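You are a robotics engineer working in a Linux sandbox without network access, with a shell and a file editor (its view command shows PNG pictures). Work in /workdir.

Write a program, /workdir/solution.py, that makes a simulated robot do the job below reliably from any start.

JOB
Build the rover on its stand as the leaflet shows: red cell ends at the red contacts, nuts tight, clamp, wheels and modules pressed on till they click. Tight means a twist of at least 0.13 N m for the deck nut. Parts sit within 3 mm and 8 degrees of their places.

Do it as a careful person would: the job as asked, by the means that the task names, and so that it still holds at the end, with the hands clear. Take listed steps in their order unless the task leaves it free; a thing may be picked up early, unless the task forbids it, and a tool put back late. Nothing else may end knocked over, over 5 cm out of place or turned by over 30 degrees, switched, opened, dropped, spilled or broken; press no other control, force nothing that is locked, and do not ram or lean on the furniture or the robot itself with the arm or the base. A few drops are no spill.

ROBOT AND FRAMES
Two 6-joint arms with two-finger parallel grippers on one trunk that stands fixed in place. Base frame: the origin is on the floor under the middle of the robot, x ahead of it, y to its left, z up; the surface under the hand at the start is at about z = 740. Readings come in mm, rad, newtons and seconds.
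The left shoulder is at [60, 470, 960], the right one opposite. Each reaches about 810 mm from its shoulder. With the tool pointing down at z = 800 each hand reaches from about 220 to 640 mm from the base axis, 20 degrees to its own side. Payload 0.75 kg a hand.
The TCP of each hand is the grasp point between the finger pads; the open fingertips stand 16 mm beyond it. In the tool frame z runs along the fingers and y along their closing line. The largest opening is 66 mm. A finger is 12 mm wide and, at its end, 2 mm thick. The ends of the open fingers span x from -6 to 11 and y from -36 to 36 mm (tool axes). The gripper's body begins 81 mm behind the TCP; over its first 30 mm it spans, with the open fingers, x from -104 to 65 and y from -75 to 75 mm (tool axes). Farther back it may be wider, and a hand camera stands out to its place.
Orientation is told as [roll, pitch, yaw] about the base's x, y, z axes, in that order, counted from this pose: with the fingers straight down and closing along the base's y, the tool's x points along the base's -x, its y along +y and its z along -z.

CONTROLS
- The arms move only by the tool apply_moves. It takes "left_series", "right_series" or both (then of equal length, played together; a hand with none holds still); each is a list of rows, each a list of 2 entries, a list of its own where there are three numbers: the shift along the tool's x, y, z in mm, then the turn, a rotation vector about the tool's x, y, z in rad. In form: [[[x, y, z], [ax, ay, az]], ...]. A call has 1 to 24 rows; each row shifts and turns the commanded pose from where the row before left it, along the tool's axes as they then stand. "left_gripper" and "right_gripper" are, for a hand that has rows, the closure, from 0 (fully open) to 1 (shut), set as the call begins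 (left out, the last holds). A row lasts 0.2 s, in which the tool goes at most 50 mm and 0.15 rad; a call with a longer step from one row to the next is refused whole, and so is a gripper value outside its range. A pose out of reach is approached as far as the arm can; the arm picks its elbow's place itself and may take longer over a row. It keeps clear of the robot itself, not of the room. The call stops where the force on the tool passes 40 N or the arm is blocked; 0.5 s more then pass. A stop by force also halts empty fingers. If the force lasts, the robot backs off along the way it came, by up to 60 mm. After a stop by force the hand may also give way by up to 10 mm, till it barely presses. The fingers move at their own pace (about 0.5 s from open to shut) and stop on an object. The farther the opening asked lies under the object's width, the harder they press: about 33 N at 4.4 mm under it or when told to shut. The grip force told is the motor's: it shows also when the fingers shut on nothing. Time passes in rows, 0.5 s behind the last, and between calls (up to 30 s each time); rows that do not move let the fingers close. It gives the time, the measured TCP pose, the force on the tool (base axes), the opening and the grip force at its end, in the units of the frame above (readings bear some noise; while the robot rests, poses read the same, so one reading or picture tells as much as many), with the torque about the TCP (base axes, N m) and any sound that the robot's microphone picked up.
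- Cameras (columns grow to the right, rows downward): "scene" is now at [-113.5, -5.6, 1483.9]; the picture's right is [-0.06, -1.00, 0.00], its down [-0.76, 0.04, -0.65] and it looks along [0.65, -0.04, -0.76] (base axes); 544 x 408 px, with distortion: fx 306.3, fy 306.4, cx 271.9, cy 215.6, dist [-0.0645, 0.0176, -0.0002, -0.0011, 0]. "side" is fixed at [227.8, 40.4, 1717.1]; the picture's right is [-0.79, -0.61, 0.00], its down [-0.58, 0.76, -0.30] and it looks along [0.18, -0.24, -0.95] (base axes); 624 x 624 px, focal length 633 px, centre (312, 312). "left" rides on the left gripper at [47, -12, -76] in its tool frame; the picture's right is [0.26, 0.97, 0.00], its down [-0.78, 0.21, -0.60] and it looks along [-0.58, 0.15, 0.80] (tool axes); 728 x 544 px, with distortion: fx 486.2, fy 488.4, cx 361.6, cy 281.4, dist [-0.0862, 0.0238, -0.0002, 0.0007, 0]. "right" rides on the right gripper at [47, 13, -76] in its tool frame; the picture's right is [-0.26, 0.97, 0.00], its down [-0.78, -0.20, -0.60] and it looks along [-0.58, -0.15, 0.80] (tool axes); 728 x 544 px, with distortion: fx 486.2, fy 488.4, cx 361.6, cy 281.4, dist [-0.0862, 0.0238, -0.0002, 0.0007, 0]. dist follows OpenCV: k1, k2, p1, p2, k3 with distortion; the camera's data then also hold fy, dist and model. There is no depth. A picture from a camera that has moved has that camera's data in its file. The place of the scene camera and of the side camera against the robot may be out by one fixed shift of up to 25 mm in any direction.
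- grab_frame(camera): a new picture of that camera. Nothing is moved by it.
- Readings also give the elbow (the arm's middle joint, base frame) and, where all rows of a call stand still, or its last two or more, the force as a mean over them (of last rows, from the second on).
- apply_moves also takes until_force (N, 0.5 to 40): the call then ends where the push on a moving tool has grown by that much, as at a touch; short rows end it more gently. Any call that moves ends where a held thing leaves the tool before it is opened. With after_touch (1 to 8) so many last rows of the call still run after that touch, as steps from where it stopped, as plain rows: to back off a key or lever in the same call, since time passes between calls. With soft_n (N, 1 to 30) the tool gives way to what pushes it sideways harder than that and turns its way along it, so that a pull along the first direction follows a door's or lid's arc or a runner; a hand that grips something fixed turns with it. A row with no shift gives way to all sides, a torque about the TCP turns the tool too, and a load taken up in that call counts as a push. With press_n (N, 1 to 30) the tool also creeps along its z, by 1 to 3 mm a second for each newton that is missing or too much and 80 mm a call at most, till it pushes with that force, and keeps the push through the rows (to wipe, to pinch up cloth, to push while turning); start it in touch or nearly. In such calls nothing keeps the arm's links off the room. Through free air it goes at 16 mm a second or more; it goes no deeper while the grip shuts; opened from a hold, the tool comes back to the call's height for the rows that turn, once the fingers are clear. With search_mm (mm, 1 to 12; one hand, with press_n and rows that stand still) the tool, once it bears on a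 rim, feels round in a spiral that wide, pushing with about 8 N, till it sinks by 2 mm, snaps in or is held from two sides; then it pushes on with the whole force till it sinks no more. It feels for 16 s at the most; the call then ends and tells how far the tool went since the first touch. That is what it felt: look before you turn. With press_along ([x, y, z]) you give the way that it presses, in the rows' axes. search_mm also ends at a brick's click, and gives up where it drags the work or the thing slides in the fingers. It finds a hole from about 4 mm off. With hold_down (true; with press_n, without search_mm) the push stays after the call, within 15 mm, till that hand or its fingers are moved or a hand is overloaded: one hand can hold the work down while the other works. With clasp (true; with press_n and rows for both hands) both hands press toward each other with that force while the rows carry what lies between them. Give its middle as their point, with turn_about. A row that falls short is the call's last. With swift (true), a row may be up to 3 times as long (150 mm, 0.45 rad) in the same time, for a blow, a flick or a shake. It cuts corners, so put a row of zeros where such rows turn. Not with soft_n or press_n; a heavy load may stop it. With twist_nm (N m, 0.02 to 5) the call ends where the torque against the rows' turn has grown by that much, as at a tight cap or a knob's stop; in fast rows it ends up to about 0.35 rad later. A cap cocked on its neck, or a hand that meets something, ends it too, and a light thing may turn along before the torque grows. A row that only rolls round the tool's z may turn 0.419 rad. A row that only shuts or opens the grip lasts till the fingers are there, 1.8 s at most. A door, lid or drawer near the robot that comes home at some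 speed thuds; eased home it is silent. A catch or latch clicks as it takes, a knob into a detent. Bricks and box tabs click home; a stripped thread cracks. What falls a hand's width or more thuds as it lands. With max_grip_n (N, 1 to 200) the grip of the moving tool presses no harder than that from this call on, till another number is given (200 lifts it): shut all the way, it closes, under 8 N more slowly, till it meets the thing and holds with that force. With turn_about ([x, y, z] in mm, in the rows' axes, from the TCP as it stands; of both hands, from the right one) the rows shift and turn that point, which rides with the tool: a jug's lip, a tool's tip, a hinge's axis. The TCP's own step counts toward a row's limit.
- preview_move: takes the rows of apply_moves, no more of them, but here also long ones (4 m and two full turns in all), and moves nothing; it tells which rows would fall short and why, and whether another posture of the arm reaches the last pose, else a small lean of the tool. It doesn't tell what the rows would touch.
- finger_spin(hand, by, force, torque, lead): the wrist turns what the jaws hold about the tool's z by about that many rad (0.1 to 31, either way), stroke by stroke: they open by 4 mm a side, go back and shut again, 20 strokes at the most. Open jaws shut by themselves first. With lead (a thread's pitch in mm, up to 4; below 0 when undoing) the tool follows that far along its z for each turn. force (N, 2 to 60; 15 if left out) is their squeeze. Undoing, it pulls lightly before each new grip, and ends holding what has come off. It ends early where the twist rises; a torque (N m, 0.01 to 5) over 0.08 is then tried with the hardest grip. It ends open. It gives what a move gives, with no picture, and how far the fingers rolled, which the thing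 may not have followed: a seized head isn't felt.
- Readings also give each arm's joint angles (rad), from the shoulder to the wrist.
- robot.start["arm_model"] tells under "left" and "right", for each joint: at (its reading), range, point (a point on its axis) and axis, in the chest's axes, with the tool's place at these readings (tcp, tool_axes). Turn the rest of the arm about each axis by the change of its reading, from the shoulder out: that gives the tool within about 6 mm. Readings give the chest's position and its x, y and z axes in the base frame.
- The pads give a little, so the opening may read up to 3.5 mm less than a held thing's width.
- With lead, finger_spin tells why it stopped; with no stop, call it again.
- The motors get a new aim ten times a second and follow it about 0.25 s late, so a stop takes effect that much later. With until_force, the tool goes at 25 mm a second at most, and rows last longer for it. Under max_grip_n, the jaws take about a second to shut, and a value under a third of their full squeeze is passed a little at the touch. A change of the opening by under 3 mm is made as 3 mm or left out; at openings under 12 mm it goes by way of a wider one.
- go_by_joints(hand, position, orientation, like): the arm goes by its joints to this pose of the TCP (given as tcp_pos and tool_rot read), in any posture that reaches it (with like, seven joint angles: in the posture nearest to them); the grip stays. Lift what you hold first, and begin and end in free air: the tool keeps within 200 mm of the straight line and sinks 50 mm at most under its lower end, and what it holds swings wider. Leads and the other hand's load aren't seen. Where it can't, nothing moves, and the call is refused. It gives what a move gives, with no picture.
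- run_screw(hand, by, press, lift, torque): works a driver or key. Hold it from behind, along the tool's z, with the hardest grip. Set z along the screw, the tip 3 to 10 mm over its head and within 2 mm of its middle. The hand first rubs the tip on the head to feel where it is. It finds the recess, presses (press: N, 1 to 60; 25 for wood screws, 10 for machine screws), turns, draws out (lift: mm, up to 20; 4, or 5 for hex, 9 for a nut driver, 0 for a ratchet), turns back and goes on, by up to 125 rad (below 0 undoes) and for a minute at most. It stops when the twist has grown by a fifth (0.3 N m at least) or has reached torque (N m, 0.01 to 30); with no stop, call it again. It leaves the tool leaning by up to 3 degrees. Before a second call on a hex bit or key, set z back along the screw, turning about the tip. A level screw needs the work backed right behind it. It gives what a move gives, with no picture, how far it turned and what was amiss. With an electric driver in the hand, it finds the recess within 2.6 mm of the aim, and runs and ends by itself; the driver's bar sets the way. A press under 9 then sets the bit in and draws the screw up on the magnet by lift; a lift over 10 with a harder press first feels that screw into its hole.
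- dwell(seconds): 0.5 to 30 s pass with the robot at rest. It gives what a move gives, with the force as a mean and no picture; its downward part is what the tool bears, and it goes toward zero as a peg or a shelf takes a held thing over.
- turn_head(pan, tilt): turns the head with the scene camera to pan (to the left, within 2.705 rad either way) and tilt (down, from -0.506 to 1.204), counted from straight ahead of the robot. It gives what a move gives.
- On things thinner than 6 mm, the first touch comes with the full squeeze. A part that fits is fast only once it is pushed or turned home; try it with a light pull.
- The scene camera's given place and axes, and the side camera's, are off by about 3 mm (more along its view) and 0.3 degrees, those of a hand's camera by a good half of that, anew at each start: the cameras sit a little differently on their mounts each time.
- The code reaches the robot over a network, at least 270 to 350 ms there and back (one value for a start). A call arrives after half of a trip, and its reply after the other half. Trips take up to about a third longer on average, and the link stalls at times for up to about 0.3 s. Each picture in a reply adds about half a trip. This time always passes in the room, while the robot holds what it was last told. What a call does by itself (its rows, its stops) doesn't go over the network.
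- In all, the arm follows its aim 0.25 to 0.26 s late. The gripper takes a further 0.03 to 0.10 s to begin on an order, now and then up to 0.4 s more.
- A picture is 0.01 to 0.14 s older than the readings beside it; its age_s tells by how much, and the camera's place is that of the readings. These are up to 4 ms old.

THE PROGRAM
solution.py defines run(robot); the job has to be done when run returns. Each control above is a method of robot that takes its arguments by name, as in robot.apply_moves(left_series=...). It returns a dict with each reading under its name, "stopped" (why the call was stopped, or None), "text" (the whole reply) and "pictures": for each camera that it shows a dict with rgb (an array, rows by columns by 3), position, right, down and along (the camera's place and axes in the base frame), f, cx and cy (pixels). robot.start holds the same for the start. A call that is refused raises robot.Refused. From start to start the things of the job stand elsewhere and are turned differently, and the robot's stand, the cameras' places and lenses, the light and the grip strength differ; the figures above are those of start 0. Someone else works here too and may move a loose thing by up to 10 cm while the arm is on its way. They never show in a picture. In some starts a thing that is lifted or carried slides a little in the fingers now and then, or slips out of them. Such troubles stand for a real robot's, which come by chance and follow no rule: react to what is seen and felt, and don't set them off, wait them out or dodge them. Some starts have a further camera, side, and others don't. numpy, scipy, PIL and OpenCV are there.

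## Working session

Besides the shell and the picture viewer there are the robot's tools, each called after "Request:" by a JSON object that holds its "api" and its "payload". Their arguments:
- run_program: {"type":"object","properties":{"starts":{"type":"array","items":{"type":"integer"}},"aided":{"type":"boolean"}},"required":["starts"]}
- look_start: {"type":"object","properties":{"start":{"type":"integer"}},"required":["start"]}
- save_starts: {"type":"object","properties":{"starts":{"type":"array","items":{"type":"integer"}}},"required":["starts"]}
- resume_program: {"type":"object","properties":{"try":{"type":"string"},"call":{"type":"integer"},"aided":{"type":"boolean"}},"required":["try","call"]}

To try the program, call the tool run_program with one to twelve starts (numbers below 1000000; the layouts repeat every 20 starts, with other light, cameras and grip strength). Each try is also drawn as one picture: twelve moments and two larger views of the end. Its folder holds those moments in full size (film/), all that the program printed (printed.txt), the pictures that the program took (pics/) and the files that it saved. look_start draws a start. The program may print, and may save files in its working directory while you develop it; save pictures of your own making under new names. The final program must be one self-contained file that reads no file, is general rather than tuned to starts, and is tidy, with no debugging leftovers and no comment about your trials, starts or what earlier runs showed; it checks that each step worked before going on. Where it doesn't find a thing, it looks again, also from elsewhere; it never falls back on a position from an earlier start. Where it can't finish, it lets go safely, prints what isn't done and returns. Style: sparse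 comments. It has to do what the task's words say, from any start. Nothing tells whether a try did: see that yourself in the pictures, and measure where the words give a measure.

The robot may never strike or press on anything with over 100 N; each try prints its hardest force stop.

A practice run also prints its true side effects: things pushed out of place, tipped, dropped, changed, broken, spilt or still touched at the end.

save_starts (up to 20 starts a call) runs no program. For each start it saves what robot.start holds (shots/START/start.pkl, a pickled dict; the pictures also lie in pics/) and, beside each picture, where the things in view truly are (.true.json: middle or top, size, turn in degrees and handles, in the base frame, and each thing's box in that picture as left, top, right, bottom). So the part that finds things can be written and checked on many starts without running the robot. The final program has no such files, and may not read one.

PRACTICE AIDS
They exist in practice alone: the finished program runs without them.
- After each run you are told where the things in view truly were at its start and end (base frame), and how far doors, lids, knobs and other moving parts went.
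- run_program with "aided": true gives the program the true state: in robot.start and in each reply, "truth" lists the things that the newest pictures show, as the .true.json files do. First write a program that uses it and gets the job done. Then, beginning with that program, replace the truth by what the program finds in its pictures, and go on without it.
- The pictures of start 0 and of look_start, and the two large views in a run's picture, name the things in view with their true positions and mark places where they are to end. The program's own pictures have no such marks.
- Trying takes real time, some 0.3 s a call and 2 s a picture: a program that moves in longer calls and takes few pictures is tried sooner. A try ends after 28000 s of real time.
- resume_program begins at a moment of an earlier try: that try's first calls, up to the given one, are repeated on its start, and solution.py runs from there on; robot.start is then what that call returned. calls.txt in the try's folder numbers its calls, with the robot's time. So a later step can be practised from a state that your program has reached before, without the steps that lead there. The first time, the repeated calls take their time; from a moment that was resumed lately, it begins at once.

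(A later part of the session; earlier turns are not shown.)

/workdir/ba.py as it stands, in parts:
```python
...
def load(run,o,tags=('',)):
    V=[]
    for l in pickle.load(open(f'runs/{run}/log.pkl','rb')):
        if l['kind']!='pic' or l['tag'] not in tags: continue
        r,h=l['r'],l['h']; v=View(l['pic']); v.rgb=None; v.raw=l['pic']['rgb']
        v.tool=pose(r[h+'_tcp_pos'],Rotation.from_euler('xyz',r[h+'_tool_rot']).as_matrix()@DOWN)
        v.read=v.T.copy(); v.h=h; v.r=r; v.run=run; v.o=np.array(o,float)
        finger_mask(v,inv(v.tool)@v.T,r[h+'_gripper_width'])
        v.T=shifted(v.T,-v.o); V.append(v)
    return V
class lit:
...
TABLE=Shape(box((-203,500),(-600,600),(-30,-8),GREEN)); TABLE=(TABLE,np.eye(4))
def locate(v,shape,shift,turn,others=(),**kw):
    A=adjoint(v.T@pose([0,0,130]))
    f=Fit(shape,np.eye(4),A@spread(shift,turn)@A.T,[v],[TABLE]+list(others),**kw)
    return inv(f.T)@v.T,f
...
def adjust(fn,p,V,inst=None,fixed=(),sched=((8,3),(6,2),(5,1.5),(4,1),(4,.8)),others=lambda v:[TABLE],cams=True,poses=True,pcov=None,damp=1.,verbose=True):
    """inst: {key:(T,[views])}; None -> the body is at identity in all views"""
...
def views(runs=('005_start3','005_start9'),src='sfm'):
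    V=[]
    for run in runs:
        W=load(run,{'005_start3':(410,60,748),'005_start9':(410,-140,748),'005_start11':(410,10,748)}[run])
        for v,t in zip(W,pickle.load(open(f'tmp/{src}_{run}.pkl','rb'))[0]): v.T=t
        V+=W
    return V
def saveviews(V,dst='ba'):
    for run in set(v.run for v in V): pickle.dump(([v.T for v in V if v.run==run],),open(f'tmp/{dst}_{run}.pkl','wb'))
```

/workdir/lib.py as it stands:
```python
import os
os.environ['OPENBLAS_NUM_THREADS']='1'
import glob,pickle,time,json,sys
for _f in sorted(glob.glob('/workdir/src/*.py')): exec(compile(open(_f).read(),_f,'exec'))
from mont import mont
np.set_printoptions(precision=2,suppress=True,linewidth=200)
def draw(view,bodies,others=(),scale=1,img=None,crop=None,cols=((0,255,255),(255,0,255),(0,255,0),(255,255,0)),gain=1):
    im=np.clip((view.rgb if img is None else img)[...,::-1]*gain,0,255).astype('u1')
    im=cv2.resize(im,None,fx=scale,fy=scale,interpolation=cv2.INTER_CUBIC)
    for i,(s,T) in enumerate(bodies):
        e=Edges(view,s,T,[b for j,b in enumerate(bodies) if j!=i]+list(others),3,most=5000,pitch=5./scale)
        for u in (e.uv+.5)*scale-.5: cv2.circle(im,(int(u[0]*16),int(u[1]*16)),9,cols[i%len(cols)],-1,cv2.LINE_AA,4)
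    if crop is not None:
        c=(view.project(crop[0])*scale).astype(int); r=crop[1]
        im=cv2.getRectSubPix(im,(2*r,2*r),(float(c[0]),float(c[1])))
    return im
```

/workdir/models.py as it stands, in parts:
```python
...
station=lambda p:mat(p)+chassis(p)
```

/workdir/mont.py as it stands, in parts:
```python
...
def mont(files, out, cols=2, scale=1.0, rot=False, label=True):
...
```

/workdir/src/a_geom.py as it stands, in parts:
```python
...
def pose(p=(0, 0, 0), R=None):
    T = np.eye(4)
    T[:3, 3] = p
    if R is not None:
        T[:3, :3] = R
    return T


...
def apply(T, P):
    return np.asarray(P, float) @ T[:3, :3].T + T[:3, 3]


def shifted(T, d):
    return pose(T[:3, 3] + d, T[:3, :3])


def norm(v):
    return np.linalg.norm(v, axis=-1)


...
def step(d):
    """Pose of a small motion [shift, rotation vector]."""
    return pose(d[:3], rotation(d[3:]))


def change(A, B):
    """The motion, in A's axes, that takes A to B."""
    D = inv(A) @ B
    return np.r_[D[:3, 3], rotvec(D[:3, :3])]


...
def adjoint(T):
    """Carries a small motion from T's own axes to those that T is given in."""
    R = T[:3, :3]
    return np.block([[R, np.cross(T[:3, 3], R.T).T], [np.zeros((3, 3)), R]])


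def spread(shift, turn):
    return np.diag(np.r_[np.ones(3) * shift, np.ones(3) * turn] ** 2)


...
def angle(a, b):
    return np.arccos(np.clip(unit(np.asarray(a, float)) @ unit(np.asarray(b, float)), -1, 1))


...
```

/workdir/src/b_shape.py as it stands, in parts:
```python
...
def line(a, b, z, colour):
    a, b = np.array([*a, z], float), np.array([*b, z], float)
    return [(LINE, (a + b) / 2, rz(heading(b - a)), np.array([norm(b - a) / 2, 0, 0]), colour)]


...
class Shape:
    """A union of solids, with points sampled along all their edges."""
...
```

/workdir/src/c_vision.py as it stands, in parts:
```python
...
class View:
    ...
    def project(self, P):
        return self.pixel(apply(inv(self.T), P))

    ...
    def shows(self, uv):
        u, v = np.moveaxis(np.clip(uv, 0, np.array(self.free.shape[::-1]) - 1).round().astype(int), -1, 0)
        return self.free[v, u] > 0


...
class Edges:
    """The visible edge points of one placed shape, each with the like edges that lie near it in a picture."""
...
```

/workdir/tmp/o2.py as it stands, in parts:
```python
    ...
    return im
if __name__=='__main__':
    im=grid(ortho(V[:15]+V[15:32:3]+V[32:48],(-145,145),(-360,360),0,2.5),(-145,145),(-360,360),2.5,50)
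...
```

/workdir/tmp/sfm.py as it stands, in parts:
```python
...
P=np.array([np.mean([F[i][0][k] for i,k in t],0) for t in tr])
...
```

View /workdir/tmp/m.png

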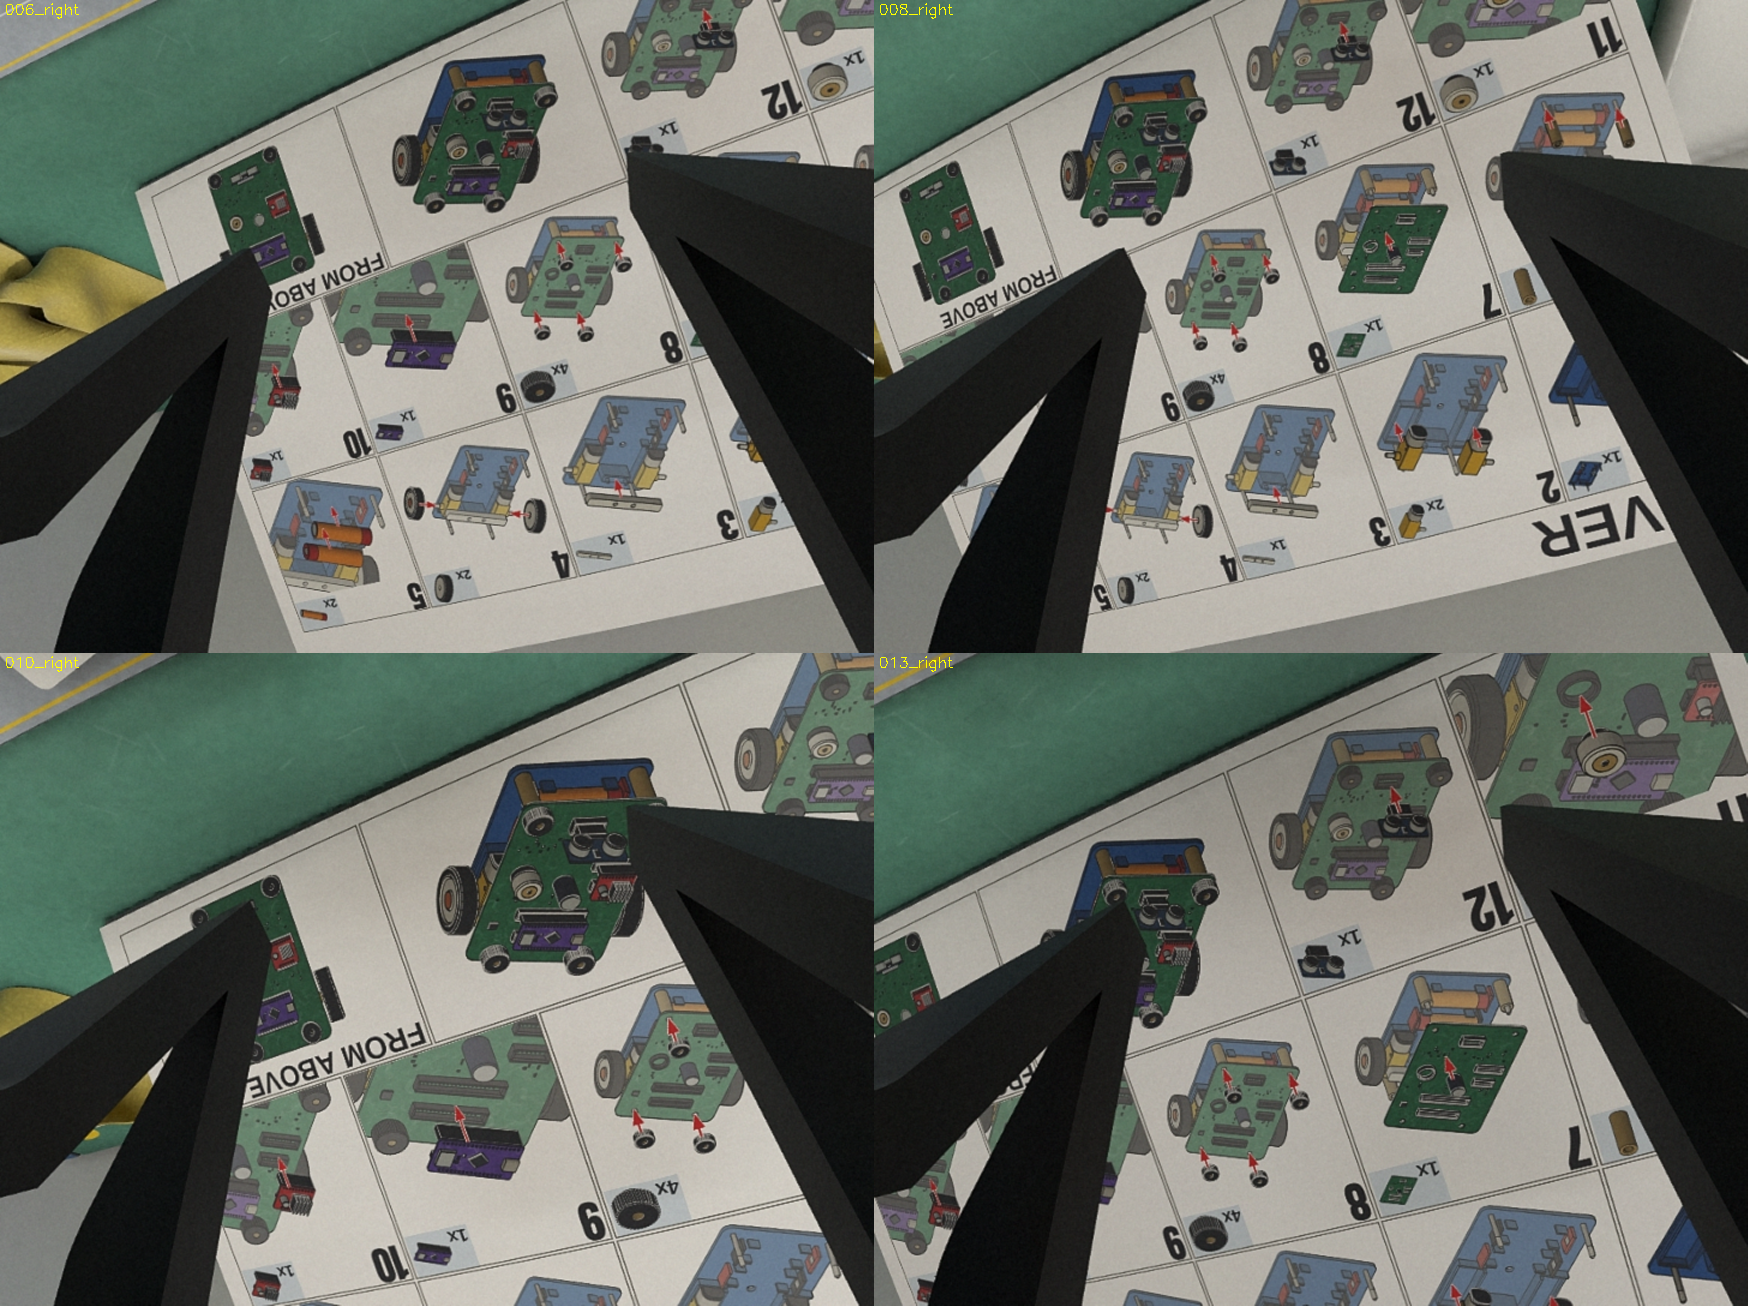

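```bash
cd /workdir && cat > tmp/b2.py <<'E'
from models import *
V=views(('005_start3',),'al'); p=P(pickle.load(open('tmp/p.pkl','rb')))
t=time.time()
adjust(station,p,V,fixed=['mz','my','cx','cx0'],cams=True,sched=((8,3),(6,2),(5,1.5),(4,1),(4,.9)),pcov=spread(1.5,.01))
print(time.time()-t)
print(np.array([v.share for v in V]))
pickle.dump(dict(p),open('tmp/p2.pkl','wb')); saveviews(V,'ba')
E
./py tmp/b2.py; cat tmp/sfm.py | head -80
```

```text
share 0.654 rms 0.53; share 0.703 rms 0.35; share 0.692 rms 0.29; share 0.673 rms 0.23; share 0.668 rms 0.22; 
mx=133.39, mx0=-135.44, mr=9.94?, gx=130.15, gx0=-132.45, gy=346.42, clamp0=85.79, clamp1=112.11, clamp2=-220.09?, clamp3=-110.50, snd0=72.94?, snd1=109.27?, snd2=-330.33?, snd3=-294.71?, spc0=-4.27, spc1=64.10, spc2=-267.32, spc3=-201.60, rng0=0.90, rng1=33.16, rng2=-336.47, rng3=-280.74, nut0=-114.41, nut1=-32.01, nut2=-277.25, nut3=-193.38, mr0=-51.17, mr1=21.20, mr2=-172.17, mr3=-120.33, wr0=-115.24, wr1=-62.86, wr2=-162.14, wr3=-122.21, ml0=-51.16, ml1=21.21, ml2=120.14, ml3=172.17, wl0=-115.26, wl1=-62.90, wl2=122.23, wl3=161.90, cell0=46.95, cell1=123.24, cell2=111.21, cell3=189.22, ctl0=-120.43, ctl1=-82.06, ctl2=258.50, ctl3=322.18?, drv0=-120.43, drv1=-82.06, drv2=195.48, drv3=235.22, cy=55.06, cr=8.48, z=24.15, zb=20.43?, p0=1.08, p1=69.24, pr=2.57, pz=28.97, hr=4.11, s1x=73.09, s1y=34.01, s0x=-72.97, s0y=44.03, sr=2.34, sr2=2.45, sz=69.05?, szb=53.68, a0=-5.38, a1=-2.52, b0=58.50, b1=61.77, i0=26.49, i1=29.59, iz=36.99, o0=50.42, o1=53.73, oz=29.17, ez=32.40, k0=38.17, k1=50.11, ky=17.95, kz=45.14, qx=44.23, qy=12.03, qr=2.28, qz=52.05?, c0=33.10, c1=36.21, cz=38.93, cw=11.95, c_a=-20.95, c_b=-57.00, l0=19.03, l1=29.01, li=9.61, lo=12.19, lz=34.08
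9.945690393447876
[0.78 0.77 0.86 0.8  0.81 0.89 0.78 0.76 0.9  0.57 0.67 0.74 0.67 0.67 0.63 0.67 0.63 0.56 0.65 0.58 0.58 0.66 0.61 0.64 0.58 0.64 0.64 0.64 0.68 0.6  0.63 0.58 0.76 0.75 0.87 0.74 0.87 0.87 0.79
 0.78 0.77 0.67 0.71 0.7  0.63 0.65 0.61 0.66 0.66 0.63 0.64 0.66 0.59 0.71 0.67 0.6  0.71 0.64 0.66 0.67 0.64 0.62]
from ba import *
import scipy.sparse as sp, scipy.sparse.linalg as spl
run=sys.argv[1]; o={'005_start3':(410,60,748),'005_start9':(410,-140,748),'005_start11':(410,10,748)}[run]
V=load(run,o)
S=2.6
sift=cv2.SIFT_create(2500,contrastThreshold=.012)
F=[]
for v in V:
    g=np.log(v.raw.astype('f').mean(2)+20); g=cv2.GaussianBlur(g,(0,0),.8); g=g-cv2.GaussianBlur(g,(0,0),12)
    g=np.clip(128+100*np.tanh(g*8),0,255).astype('u1')
    c=v.on_level([[364,200]],0)[0]
    X,Y=np.meshgrid(np.arange(-170,170,1/S)+c[0],np.arange(-170,170,1/S)+c[1])
    uv=v.project(np.stack([X,Y,0*X],-1)).astype('f')
    im=cv2.remap(g,uv,None,cv2.INTER_LINEAR,borderValue=128); m=cv2.erode(v.shows(uv).astype('u1'),np.ones((9,9)))
    k,d=sift.detectAndCompute(im,m)
    P=np.array([[p.pt[0]/S-170+c[0],p.pt[1]/S-170+c[1],0] for p in k])
    F.append((P,v.project(P),d))
par={}
def find(a):
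    while par.setdefault(a,a)!=a: par[a]=par[par[a]]; a=par[a]
    return a
bf=cv2.BFMatcher(); npair=0
for i in range(len(V)):
    for j in range(i):
        if norm(np.median(F[i][0],0)-np.median(F[j][0],0))>170: continue
        D=2*512**2-2*F[i][2]@F[j][2].T
        D[((F[i][0][:,None,:2]-F[j][0][None,:,:2]).astype('f')**2).sum(2)>45**2]=1e9
        b=np.argpartition(D,1,axis=1)[:,:2]; d=np.take_along_axis(D,b,1)
        a=np.flatnonzero(d[:,0]<.55*d[:,1]); b=b[a,0]
        if len(a)<12: continue
        ok=np.zeros(len(a),bool)
        for k in range(2):
            r=np.flatnonzero(~ok)
            if len(r)<10: break
            H,m=cv2.findHomography(F[i][0][a[r],:2],F[j][0][b[r],:2],cv2.RANSAC,.6)
            if m is None or m.sum()<10: break
            ok[r[m[:,0]>0]]=True
        npair+=ok.any()
        for x,y in zip(a[ok],b[ok]): par[find((i,x))]=find((j,y))
tr={}
for a in list(par): tr.setdefault(find(a),[]).append(a)
tr=[t for t in tr.values() if len(set(i for i,_ in t))>=3]
ci=np.array([i for t in tr for i,_ in t]); pi=np.array([n for n,t in enumerate(tr) for _ in t]); uv=np.array([F[i][1][k] for t in tr for i,k in t])
P=np.array([np.mean([F[i][0][k] for i,k in t],0) for t in tr])
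print(npair,len(tr),len(ci),np.bincount(ci,minlength=len(V)))
T0=[v.T.copy() for v in V]; T=np.array(T0); n=len(V)
for it in range(40):
    R=T[ci,:3,:3]; X=np.einsum('nji,nj->ni',R,P[pi]-T[ci,:3,3]); u=V[0].pixel(X); r=uv-u
    G=np.stack([(V[0].pixel(X+.01*a)-u)/.01 for a in np.eye(3)],-1)
    Jc=np.concatenate([-G,-np.cross(X[:,None],G)],2); Jp=np.einsum('nik,njk->nij',G,R)
    s=max(1,30*.8**it); w=1/(1+(norm(r)/s)**2)
    rows=np.arange(2*len(ci)).reshape(-1,2,1)
    J=sp.coo_matrix((np.concatenate([Jc,Jp],2).ravel(),(np.broadcast_to(rows,(len(ci),2,9)).ravel(),np.broadcast_to(np.c_[ci[:,None]*6+np.arange(6),6*n+pi[:,None]*3+np.arange(3)][:,None],(len(ci),2,9)).ravel())),shape=(2*len(ci),6*n+3*len(P))).tocsr()
    W=np.repeat(w,2); pw=np.r_[np.tile([1/15**2]*3+[1/.08**2]*3,n),np.tile([1e-5,1e-5,1e-2 if it<10 else 1e-5],len(P))]
    pr=np.r_[np.concatenate([change(T[i],T0[i]) for i in range(n)]),(P*[0,0,-1]).ravel()]
    A=(J.T@sp.diags(W)@J+sp.diags(pw)).tocsc(); g=J.T@(W*r.ravel())+pw*pr
    Cc=A[6*n:,6*n:]; blk=np.zeros((len(P),3,3)); co=Cc.tocoo(); blk[co.row//3,co.row%3,co.col%3]=co.data
    Ci=sp.bsr_matrix((np.linalg.inv(blk),np.arange(len(P)),np.arange(len(P)+1))); B=A[:6*n,6*n:]
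    dc=np.linalg.solve(A[:6*n,:6*n].toarray()-(B@Ci@B.T).toarray(),g[:6*n]-B@(Ci@g[6*n:])); dp=Ci@(g[6*n:]-B.T@dc)
    T=np.array([T[i]@step(dc[6*i:6*i+6]) for i in range(n)]); P=P+dp.reshape(-1,3)
print('res',np.percentile(norm(r),[50,80,95]))
m=(np.abs(P[:,0])<130)&(np.abs(P[:,1])<340)&(np.abs(P[:,1])>65)&(P[:,1]<200)|(np.abs(P[:,0]+112)<18)&(np.abs(P[:,1])<340); w=m*1.
for s in (10,5,3,2,1,.5,.5):
    A=np.c_[P[:,:2],np.ones(len(P))]; c=np.linalg.lstsq(A*w[:,None],P[:,2]*w,rcond=None)[0]; e=P[:,2]-A@c; w=m/(1+(e/s)**2)
print('plane',c,np.percentile(np.abs(e[m]),[50,80]))
G=pose([0,0,0],swing(unit(np.array([-c[0],-c[1],1])),EZ))@pose([0,0,-c[2]])
T=[G@t for t in T]; P=apply(G,P)
k=(np.abs(P[:,0]-23)<80)&(np.abs(P[:,1]-275)<50); print('deck z',np.percentile(P[k,2],[10,30,50,70]) if k.any() else 0)
k=(np.abs(P[:,0])<80)&(np.abs(P[:,1])<50); print('chassis z',np.percentile(P[k,2],[10,30,50,70,90]) if k.any() else 0)
pickle.dump((T,np.bincount(ci[norm(r)<2],minlength=n)),open(f'tmp/sfm_{run}.pkl','wb'))
```

```bash
cd /workdir && cat > tmp/b3.py <<'E'
from models import *
p=P(pickle.load(open('tmp/p2.pkl','rb'))); S=Shape(station(p))
for run in ('005_start9',):
    V=views((run,),'sfm')
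    for v in V:
        with lit(v):
            T,f=locate(v,S,4,.015,tries=3000); v.T=T; T,f=locate(v,S,2,.01); v.T=T; v.share=f.share
    print(np.array([v.share for v in V]))
    saveviews(V,'ba')
E
./py tmp/b3.py; python3 - <<'E'
import pickle
s=pickle.load(open('/workdir/shots/3/start.pkl','rb'))
print(s.keys()); print(s['arm_model']['right'])
E
```

```text
[0.74 0.88 0.85 0.83 0.77 0.9  0.76 0.73 0.84 0.67 0.69 0.66 0.64 0.62 0.66 0.63 0.63 0.68 0.69 0.67 0.69 0.66 0.67 0.67 0.61 0.59 0.64 0.6  0.63 0.6  0.64 0.71 0.81 0.87 0.78 0.86 0.79 0.69 0.78
 0.79 0.73 0.65 0.66 0.64 0.6  0.67 0.63 0.66 0.68 0.63 0.63 0.67 0.66 0.69 0.63 0.57 0.65 0.63 0.66 0.66 0.63 0.64 0.66 0.63]
dict_keys(['stopped', 'text', 't', 'left_tcp_pos', 'left_tool_rot', 'left_force', 'left_moment', 'left_gripper_width', 'left_grasp_force', 'left_joint angles', 'left_elbow', 'right_tcp_pos', 'right_tool_rot', 'right_force', 'right_moment', 'right_gripper_width', 'right_grasp_force', 'right_joint angles', 'right_elbow', 'chest position', 'chest axes', 'head pan, tilt', 'pictures', 'arm_model'])
{'at': [1.10113, 0.54419, 0.0, 0.95295, 0.00087, 1.6612, 1.09554], 'range': [[-3.05433, 3.05433], [-1.81514, 1.22173], [0.0, 0.0], [0.03491, 3.10669], [-3.05433, 3.05433], [-1.8326, 2.19911], [-3.05433, 3.05433]], 'point': [[60.0, -470.0, -48.1], [60.0, -470.0, 0.0], [60.0, -470.0, 0.0], [153.4, -286.1, 225.8], [243.7, -108.2, 240.5], [288.8, -19.3, 247.9], [287.9, -20.8, 143.1]], 'axis': [[0.0, 0.0, 1.0], [-0.8917, 0.4526, 0.0], [0.0, 0.0, 0.0], [-0.8917, 0.4526, 0.0], [0.4514, 0.8893, 0.0735], [-0.8917, 0.4526, 0.0009], [-0.0084, -0.0145, -0.9999]], 'slides': [False, False, False, False, False, False, False], 'tcp': [287.2, -22.2, 48.2], 'tool_axes': [[-1.0, -0.0048, 0.0077], [-0.0049, 0.9999, -0.0145],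 [-0.0076, -0.0145, -0.9999]]}
```

```bash
cd /workdir && cat > tmp/k1.py <<'E'
from models import *
SH={'left':np.array([60.,470,960]),'right':np.array([60.,-470,960])}
SG={'left':np.array([-1.,1,1,-1,1,-1]),'right':np.ones(6)}
def chain(h,q):
    A=rz(q[0]); B=A@ry(q[1]+q[2]); C=B@rz(q[3]); R=C@ry(q[4])@rz(q[5])
    e=SH[h]+A@ry(q[1])@[60,0,300.]; w=e+B[:,2]*300
    return pose(w+R[:,2]*199.7,R),np.array([SH[h],SH[h],e,w,w,w]),np.array([EZ,A[:,1],A[:,1],B[:,2],C[:,1],R[:,2]])
def ik(h,T):
    p,R=T[:3,3],T[:3,:3]
    w = p - R[:, 2] * 199.7 - SH[h]
    q1 = np.arctan2(w[1], w[0]); r = np.hypot(w[0], w[1]); d = np.linalg.norm(w); a = np.hypot(60, 300); o = np.arctan2(60, 300)
    e = np.arccos((d * d - a * a - 9e4) / (600 * a))
    q2 = np.arctan2(r, w[2]) - np.arctan2(300 * np.sin(e), a + 300 * np.cos(e)) - o; q3 = e + o
    M = (rz(q1) @ ry(q2 + q3)).T @ R
    return np.array([q1, q2, q3, np.arctan2(M[1, 2], M[0, 2]), np.arccos(M[2, 2]), np.arctan2(M[2, 1], -M[2, 0])])
def data(run,h):
    V=[v for v in views((run,),'ba') if v.h==h]
    log=pickle.load(open(f'runs/{run}/log.pkl','rb')); Q=[];last=None;prev=[]
    for l in log:
        if l['h']!=h: continue
        q=np.array(l['r'][h+'_joint angles'])[[0,1,3,4,5,6]]*SG[h]
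        if l['kind']=='move': dq=q-last if last is not None else q*0; last=q
        elif l['tag']=='': prev.append(dq)
    out=[]
    for v,dq in zip(V,prev):
        q=ik(h,v.tool); T,pt,ax=chain(h,q)
        true=shifted(v.T,v.o)@inv(inv(v.tool)@v.read)
        e=change(T,true); J=adjoint(inv(T))@np.c_[np.cross(pt,ax),ax].T
        com=[(pt[1]+pt[2])/2,(pt[2]+pt[3])/2,T[:3,3]-T[:3,2]*110]; ms=[.8,.6,.9]
        tau=np.array([sum(m*9.81*np.cross(c-pt[j],-EZ)@ax[j] for c,m in list(zip(com,ms))[[0,0,1,2,2,2][j]:]) for j in range(6)])/1e3
        out.append(P(q=q,T=T,e=e,J=J,tau=tau,dq=dq,v=v,pt=pt,ax=ax))
    return out
W=np.array([1,1,1,150,150,150])
def fit(D,feats,show=True):
    X=[];sd=[]
    for d in D:
        cols=[f(d) for f,s in feats.values()]; X.append(np.hstack(cols)*W[:,None])
    sd=np.concatenate([np.ones(c.shape[1])*s for c,(f,s) in zip(cols,feats.values())])
    X=np.array(X); Y=np.array([d.e*W for d in D]); A=X.reshape(-1,X.shape[2]); n=.5
    H=A.T@A/n**2+np.diag(1/sd**2); b=np.linalg.solve(H,A.T@Y.ravel()/n**2); r=Y-X@b
    loo=np.array([np.linalg.solve(np.eye(6)-x@np.linalg.solve(H,x.T)/n**2,ri) for x,ri in zip(X,r)])
    print('  res',r.std(0),'loo',loo.std(0)); i=0
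    if show:
        for k,c in zip(feats,cols):
            m=c.shape[1]; print('    ',k,b[i:i+m]*np.where(sd[i:i+m]<.5,1e3,1)); i+=m
    return r
F=dict(base=(lambda d:adjoint(inv(d.T))@adjoint(pose([410,0,748])),np.array([8,8,8,.01,.01,.02])),mount=(lambda d:np.eye(6),np.array([2,2,2,.01,.01,.01])),off=(lambda d:d.J,.04))
if __name__=='__main__':
  for run in ('005_start3','005_start9'):
    for h in SH:
        D=data(run,h); print(run,h,'raw',np.mean([d.e*W for d in D],0),np.std([d.e*W for d in D],0))
        fit(D,F,False)
        fit(D,dict(F,tau=(lambda d:d.J*d.tau,.02)),False)
        fit(D,dict(F,tau=(lambda d:d.J*d.tau,.02),st=(lambda d:d.J*np.tanh(d.tau/.05),.01)),False)
        fit(D,dict(F,tau=(lambda d:d.J*d.tau,.02),st=(lambda d:d.J*np.tanh(d.tau/.05),.01),dq=(lambda d:d.J*np.tanh(d.dq/.01),.01)),False)
        fit(D,dict(F,tau=(lambda d:d.J*d.tau,.02),st=(lambda d:d.J*np.tanh(d.tau/.05),.01),dq=(lambda d:d.J*np.tanh(d.dq/.01),.01),gain=(lambda d:d.J*(d.q-[0,.8,1,0,1.3,0]),.01)))
E
./py tmp/k1.py
```

```text
005_start3 left raw [-0.55 -0.25  2.06 -2.52 -1.31  2.82] [0.67 1.23 1.56 1.31 1.98 1.06]
  res [0.18 0.16 0.16 0.09 0.13 0.05] loo [0.2  0.18 0.17 0.09 0.14 0.05]
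  res [0.17 0.15 0.15 0.09 0.12 0.06] loo [0.19 0.17 0.17 0.1  0.13 0.07]
  res [0.17 0.14 0.15 0.09 0.12 0.06] loo [0.19 0.17 0.17 0.1  0.13 0.07]
  res [0.16 0.15 0.14 0.09 0.12 0.06] loo [0.2  0.18 0.17 0.1  0.13 0.07]
  res [0.15 0.14 0.13 0.07 0.1  0.07] loo [0.19 0.18 0.16 0.08 0.11 0.08]
     base [-1.33 -0.17 -1.69  2.29  5.09  2.34]
     mount [-1.31 -1.11  0.86 -0.31 -0.68  0.53]
     off [-7.74 -4.16  4.35 24.88 -0.65  8.47]
     tau [ 0.    0.12 -1.4  -1.57  2.19  0.  ]
     st [ 0.   -0.26  0.27  0.14  0.16  0.  ]
     dq [-0.05 -0.14 -0.11  0.1   0.12 -0.03]
     gain [ 2.09  0.03 -0.04 -0.65  1.24  0.36]
005_start3 right raw [ 3.77  1.09 -4.25 -3.23 -0.59 -1.78] [1.92 1.64 1.37 1.13 2.13 0.38]
  res [0.16 0.14 0.12 0.07 0.07 0.05] loo [0.18 0.16 0.14 0.07 0.08 0.05]
  res [0.15 0.13 0.12 0.06 0.06 0.05] loo [0.18 0.16 0.14 0.07 0.07 0.06]
  res [0.15 0.13 0.12 0.07 0.06 0.05] loo [0.18 0.16 0.14 0.08 0.07 0.06]
  res [0.15 0.12 0.12 0.07 0.06 0.05] loo [0.19 0.15 0.15 0.08 0.07 0.06]
  res [0.15 0.11 0.11 0.07 0.06 0.04] loo [0.19 0.15 0.14 0.09 0.07 0.05]
     base [-5.01 -3.68 -0.81 -0.53  4.38 -5.82]
     mount [ 1.88  0.14 -3.74  1.54 -0.42 -0.97]
     off [  3.35  -1.32  -6.59   6.41 -24.29 -15.57]
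     tau [ 0.    0.18  0.23  1.2   1.95 -0.  ]
     st [ 0.   -0.08 -0.41 -0.21 -0.38 -0.  ]
     dq [-0.03  0.01 -0.12 -0.06  0.08 -0.04]
     gain [0.01 1.13 1.99 0.14 0.22 0.45]
005_start9 left raw [-1.21  3.42  5.52 -1.08 -1.89  1.05] [0.59 0.94 0.7  1.17 0.44 0.74]
  res [0.2  0.15 0.21 0.09 0.14 0.04] loo [0.23 0.17 0.24 0.09 0.16 0.05]
  res [0.2  0.14 0.2  0.08 0.14 0.05] loo [0.24 0.16 0.24 0.09 0.16 0.05]
  res [0.2  0.13 0.2  0.08 0.13 0.05] loo [0.24 0.16 0.24 0.09 0.16 0.05]
  res [0.2  0.13 0.2  0.08 0.13 0.05] loo [0.25 0.16 0.25 0.08 0.16 0.06]
  res [0.16 0.12 0.16 0.07 0.12 0.06] loo [0.21 0.15 0.22 0.08 0.15 0.07]
     base [ 0.07 -0.64  0.27  0.53 -2.91  0.09]
     mount [-1.21  1.02  2.51 -1.44  0.32 -0.53]
     off [-4.5   2.85 -3.31 18.55  1.46 -8.52]
     tau [ 0.    0.14  0.34 -2.59  2.33  0.  ]
     st [ 0.    0.18 -0.21  0.14 -0.2   0.  ]
     dq [ 0.04 -0.   -0.08 -0.07 -0.09 -0.33]
     gain [ 2.13  2.72  2.39 -1.19  1.78  0.28]
005_start9 right raw [ 0.7  -0.04  2.74  5.15 -2.51 -0.22] [1.36 1.78 2.42 2.08 3.36 1.94]
  res [0.13 0.15 0.13 0.08 0.07 0.05] loo [0.15 0.18 0.14 0.09 0.08 0.06]
  res [0.11 0.13 0.13 0.08 0.06 0.05] loo [0.13 0.16 0.14 0.09 0.06 0.06]
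  res [0.11 0.13 0.13 0.08 0.06 0.05] loo [0.13 0.16 0.14 0.09 0.07 0.05]
  res [0.11 0.13 0.12 0.08 0.06 0.05] loo [0.13 0.17 0.15 0.09 0.07 0.05]
  res [0.11 0.12 0.12 0.08 0.06 0.05] loo [0.13 0.16 0.14 0.1  0.08 0.05]
     base [-1.64  0.86 -2.33 -4.44  1.78 -3.06]
     mount [ 0.74  1.21 -0.44 -2.79 -0.83  0.74]
     off [ 14.58  -0.33  -3.67 -43.29  -0.95  11.91]
     tau [ 0.    0.15 -0.28 -1.43  0.7  -0.  ]
     st [ 0.   -0.02 -0.23  0.17  0.21 -0.  ]
     dq [-0.03 -0.    0.    0.04 -0.1  -0.1 ]
     gain [ 0.48  0.26  1.46 -0.49  1.39  0.  ]
```

```bash
cd /workdir && cat > tmp/k2.py <<'E'
import sys; sys.path.insert(0,'tmp')
from k1 import *
ims=[]; cal={}
for run in ('005_start3','005_start9'):
    for h in SH:
        D=data(run,h)
        feats=dict(F,tau=(lambda d:d.J*d.tau,.002),gain=(lambda d:d.J*(d.q-[0,.8,1,0,1.3,0]),.002)); feats['mount']=(lambda d:adjoint(inv(d.v.tool)@d.v.read),np.array([1.5,1.5,2,.003,.003,.003]))
        X=[];
        for d in D:
            cols=[f(d) for f,s in feats.values()]; X.append(np.hstack(cols)*W[:,None])
        sd=np.concatenate([np.ones(c.shape[1])*s for c,(f,s) in zip(cols,feats.values())]); A=np.vstack(X); Y=np.concatenate([d.e*W for d in D])
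        H=A.T@A/.04+np.diag(1/sd**2); b=np.linalg.solve(H,A.T@Y/.04); print(b[6:12]*[1,1,1,1e3,1e3,1e3],np.sqrt(np.diag(np.linalg.inv(H)))[6:12]*[1,1,1,1e3,1e3,1e3],b[12:18]*1e3)
        G=[v for v in load(run,(0,0,0),('grip',)) if v.h==h]
        for k,v in enumerate(G):
            v.T=inv(v.tool)@v.read@step(b[6:12]); w=v.r[h+'_gripper_width']
            if k not in (0,2): continue
            im=cv2.resize(np.clip(255*(v.raw[...,::-1]/255.)**.55,0,255).astype('u1'),None,fx=4,fy=4,interpolation=cv2.INTER_CUBIC)
            for s in (-1,1):
                pts=[(x,s*(w/2+y),16) for x,y in ((-6,0),(6,0),(6,2),(-6,2))]
                for u in v.project(np.array(pts)): cv2.circle(im,tuple(((u+.5)*4-.5).round().astype(int)),3,(0,0,255),-1)
                if k==2 or s==1:
                    c=v.project(np.array([0,s*w/2,14]))*4; ims.append(cv2.getRectSubPix(im,(400,400),tuple(map(float,c))))
        cal[run,h]=b
pickle.dump(cal,open('tmp/cal.pkl','wb'))
mont(ims,'tmp/m.png',3*2//2,.8)
E
./py tmp/k2.py
```

```text
[-1.42  0.17  1.36 -0.86 -0.11  0.36] [0.16 0.08 0.19 0.45 1.8  2.4 ] [-7.88 -4.53  3.17 24.84 -0.89  8.71]
[-0.28  0.75 -4.45 -0.98 -0.97 -0.72] [0.17 0.1  0.22 0.52 1.82 2.41] [  3.51  -3.96  -4.1    6.23 -24.07 -16.51]
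[ 0.58 -0.35  3.14  0.02  1.37  0.87] [0.18 0.13 0.26 0.75 1.83 2.41] [-4.53  2.36 -1.61 18.25  0.39 -8.61]
[ 0.76 -0.55 -1.02 -0.11  2.41  1.63] [0.16 0.1  0.2  0.46 1.81 2.4 ] [ 14.63  -0.73  -3.5  -43.37  -1.2   12.83]
```

View /workdir/tmp/m.png

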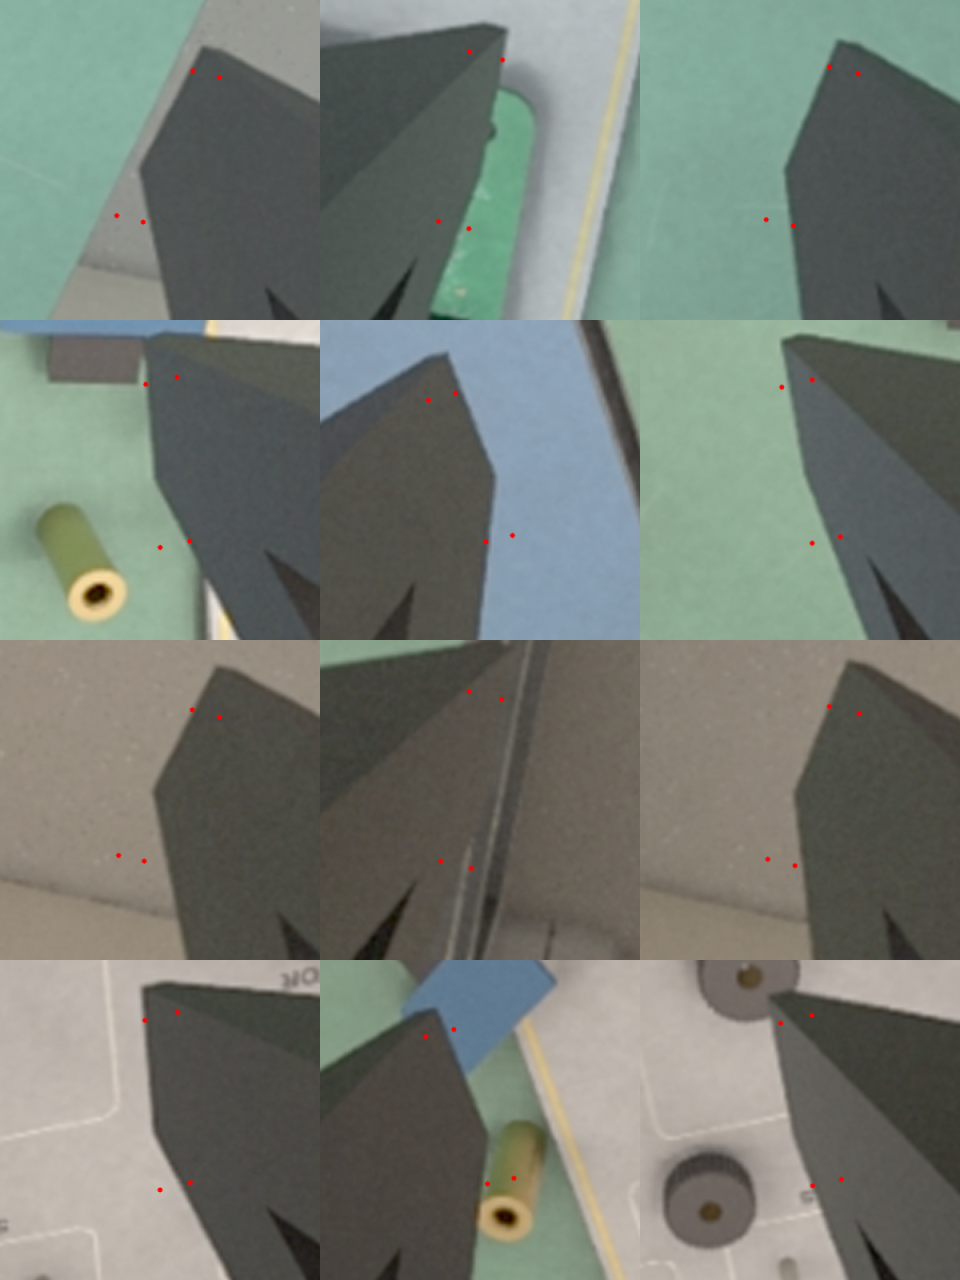

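```bash
cd /workdir
cat >> ba.py <<'E'
def near(V,Pt,n=6,half=60,size=420,margin=20):
    """the n most diverse close views of a point"""
    Pt=np.array(Pt,float); c=[]
    for v in V:
        X=apply(inv(v.T),Pt); ring=Pt+margin*np.array([[0,0,0],[1,0,0],[-1,0,0],[0,1,0],[0,-1,0]])
        if X[2]>50 and v.shows(v.project(ring)).all(): c.append((norm(X),v))
    c.sort(key=lambda a:a[0]); out=[]
    for lim in (.5,.3,.15,0):
        for d,v in c:
            if len(out)<n and v not in out and all(angle(v.T[:3,3]-Pt,u.T[:3,3]-Pt)>lim for u in out): out.append(v)
    return out
def zoom(v,Pt,half=45,size=440,bodies=(),others=(),gam=.75,axes=False):
    Pt=np.array(Pt,float); s=size/(2*half*v.focal[0]/apply(inv(v.T),Pt)[2]); c=v.project(Pt)
    M=np.array([[s,0,size/2-s*c[0]],[0,s,size/2-s*c[1]]])
    im=cv2.warpAffine((255*(v.raw[...,::-1]/255.)**gam).astype('u1'),M,(size,size),flags=cv2.INTER_CUBIC)
    dot=lambda u:tuple((16*(M@[*u,1])).astype(int))
    with lit(v):
        for i,(sh,T) in enumerate(bodies):
            for u in Edges(v,sh,T,[b for j,b in enumerate(bodies) if j!=i]+list(others)+[TABLE],3,most=5000,pitch=2).uv: cv2.circle(im,dot(u),8,((0,255,255),(255,0,255),(0,255,0))[i%3],-1,cv2.LINE_AA,4)
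    for a,col in zip(np.eye(3),((0,0,255),(0,255,0),(255,0,0))):
        d=(v.project(Pt+a*10)-c)*s; cv2.line(im,(50,50),tuple((50+d).astype(int)),col,2)
    return im
E
cat > tmp/v1.py <<'E'
from models import *
V=views(src='ba'); ims=[]
for Pt,h in (((-14,-149,10),45),((-88,-142,20),45),((86,150,8),50)):
    ims+=[zoom(v,Pt,h) for v in near(V,Pt,4)]
mont(ims,'tmp/m.png',4)
E
./py tmp/v1.py
```

```text
(no output)
```

View /workdir/tmp/m.png

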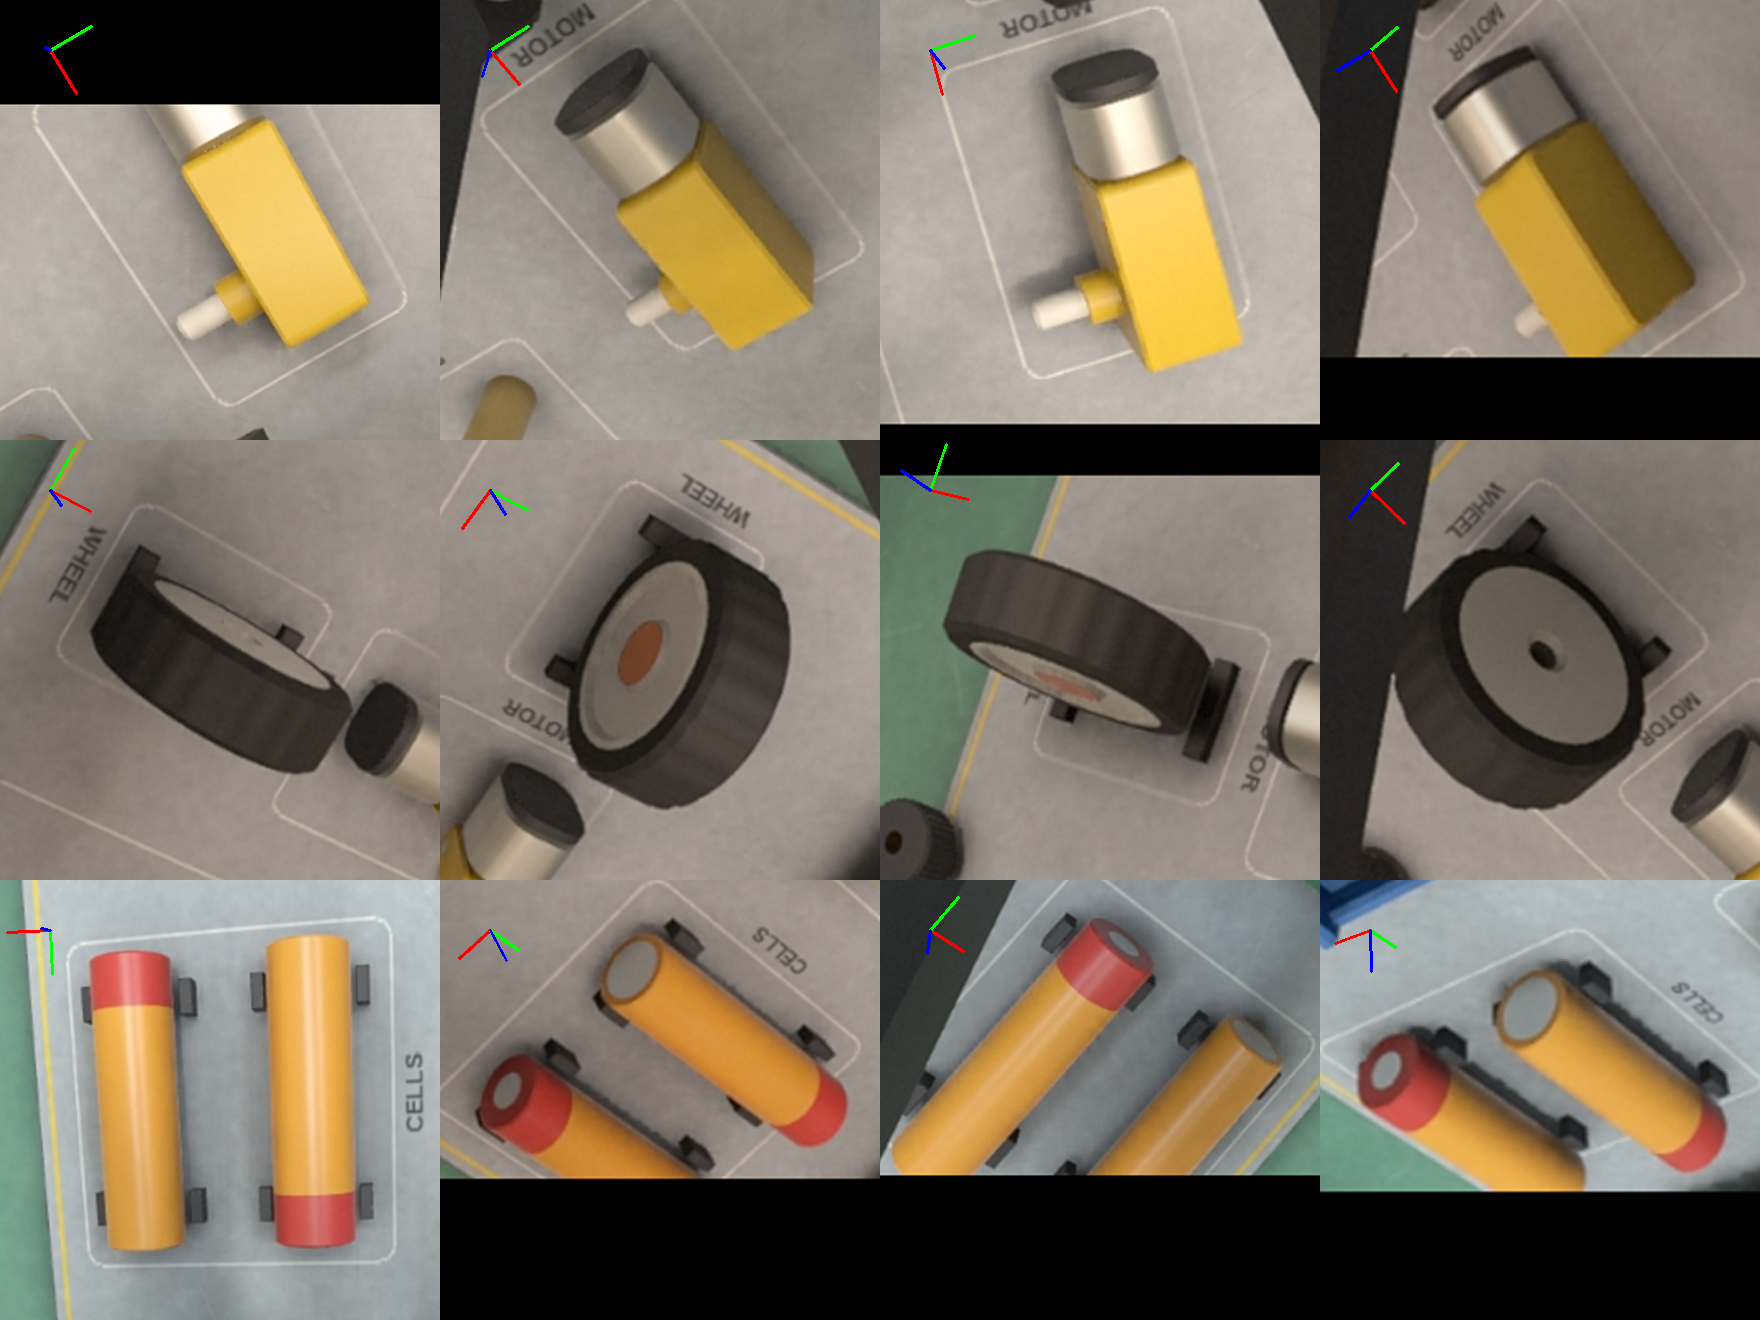

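```bash
cd /workdir && cat > tmp/v2.py <<'E'
from models import *
V=views(src='ba')
def ortho(V,x,y,z=0,S=2.2):
    X,Y=np.meshgrid(np.arange(x[1],x[0],-1/S),np.arange(y[1],y[0],-1/S),indexing='ij'); G=np.stack([X,Y,0*X+z],-1)
    best=np.full(X.shape,-1.); out=np.zeros(X.shape+(3,),'u1')
    for v in V:
        d=v.T[:3,3]-G; sc=d[...,2]/norm(d); uv=v.project(G); sc[~v.shows(uv)|(apply(inv(v.T),G)[...,2]<50)]=-1
        m=sc>best; best[m]=sc[m]; out[m]=cv2.remap(v.raw[...,::-1].copy(),uv.astype('f'),None,cv2.INTER_LINEAR)[m]
    for t in range(-450,451,50):
        cv2.putText(out,str(t),(int((y[1]-t)*S),12),0,.45,(0,255,255),1); cv2.putText(out,str(t),(0,int((x[1]-t)*S)),0,.45,(0,255,255),1)
    return out
cv2.imwrite('tmp/m.png',np.vstack([ortho([v for v in V if v.run==r],(-190,160),(-430,400),4,2) for r in ('005_start3','005_start9')]))
E
./py tmp/v2.py
```

```text
(no output)
```

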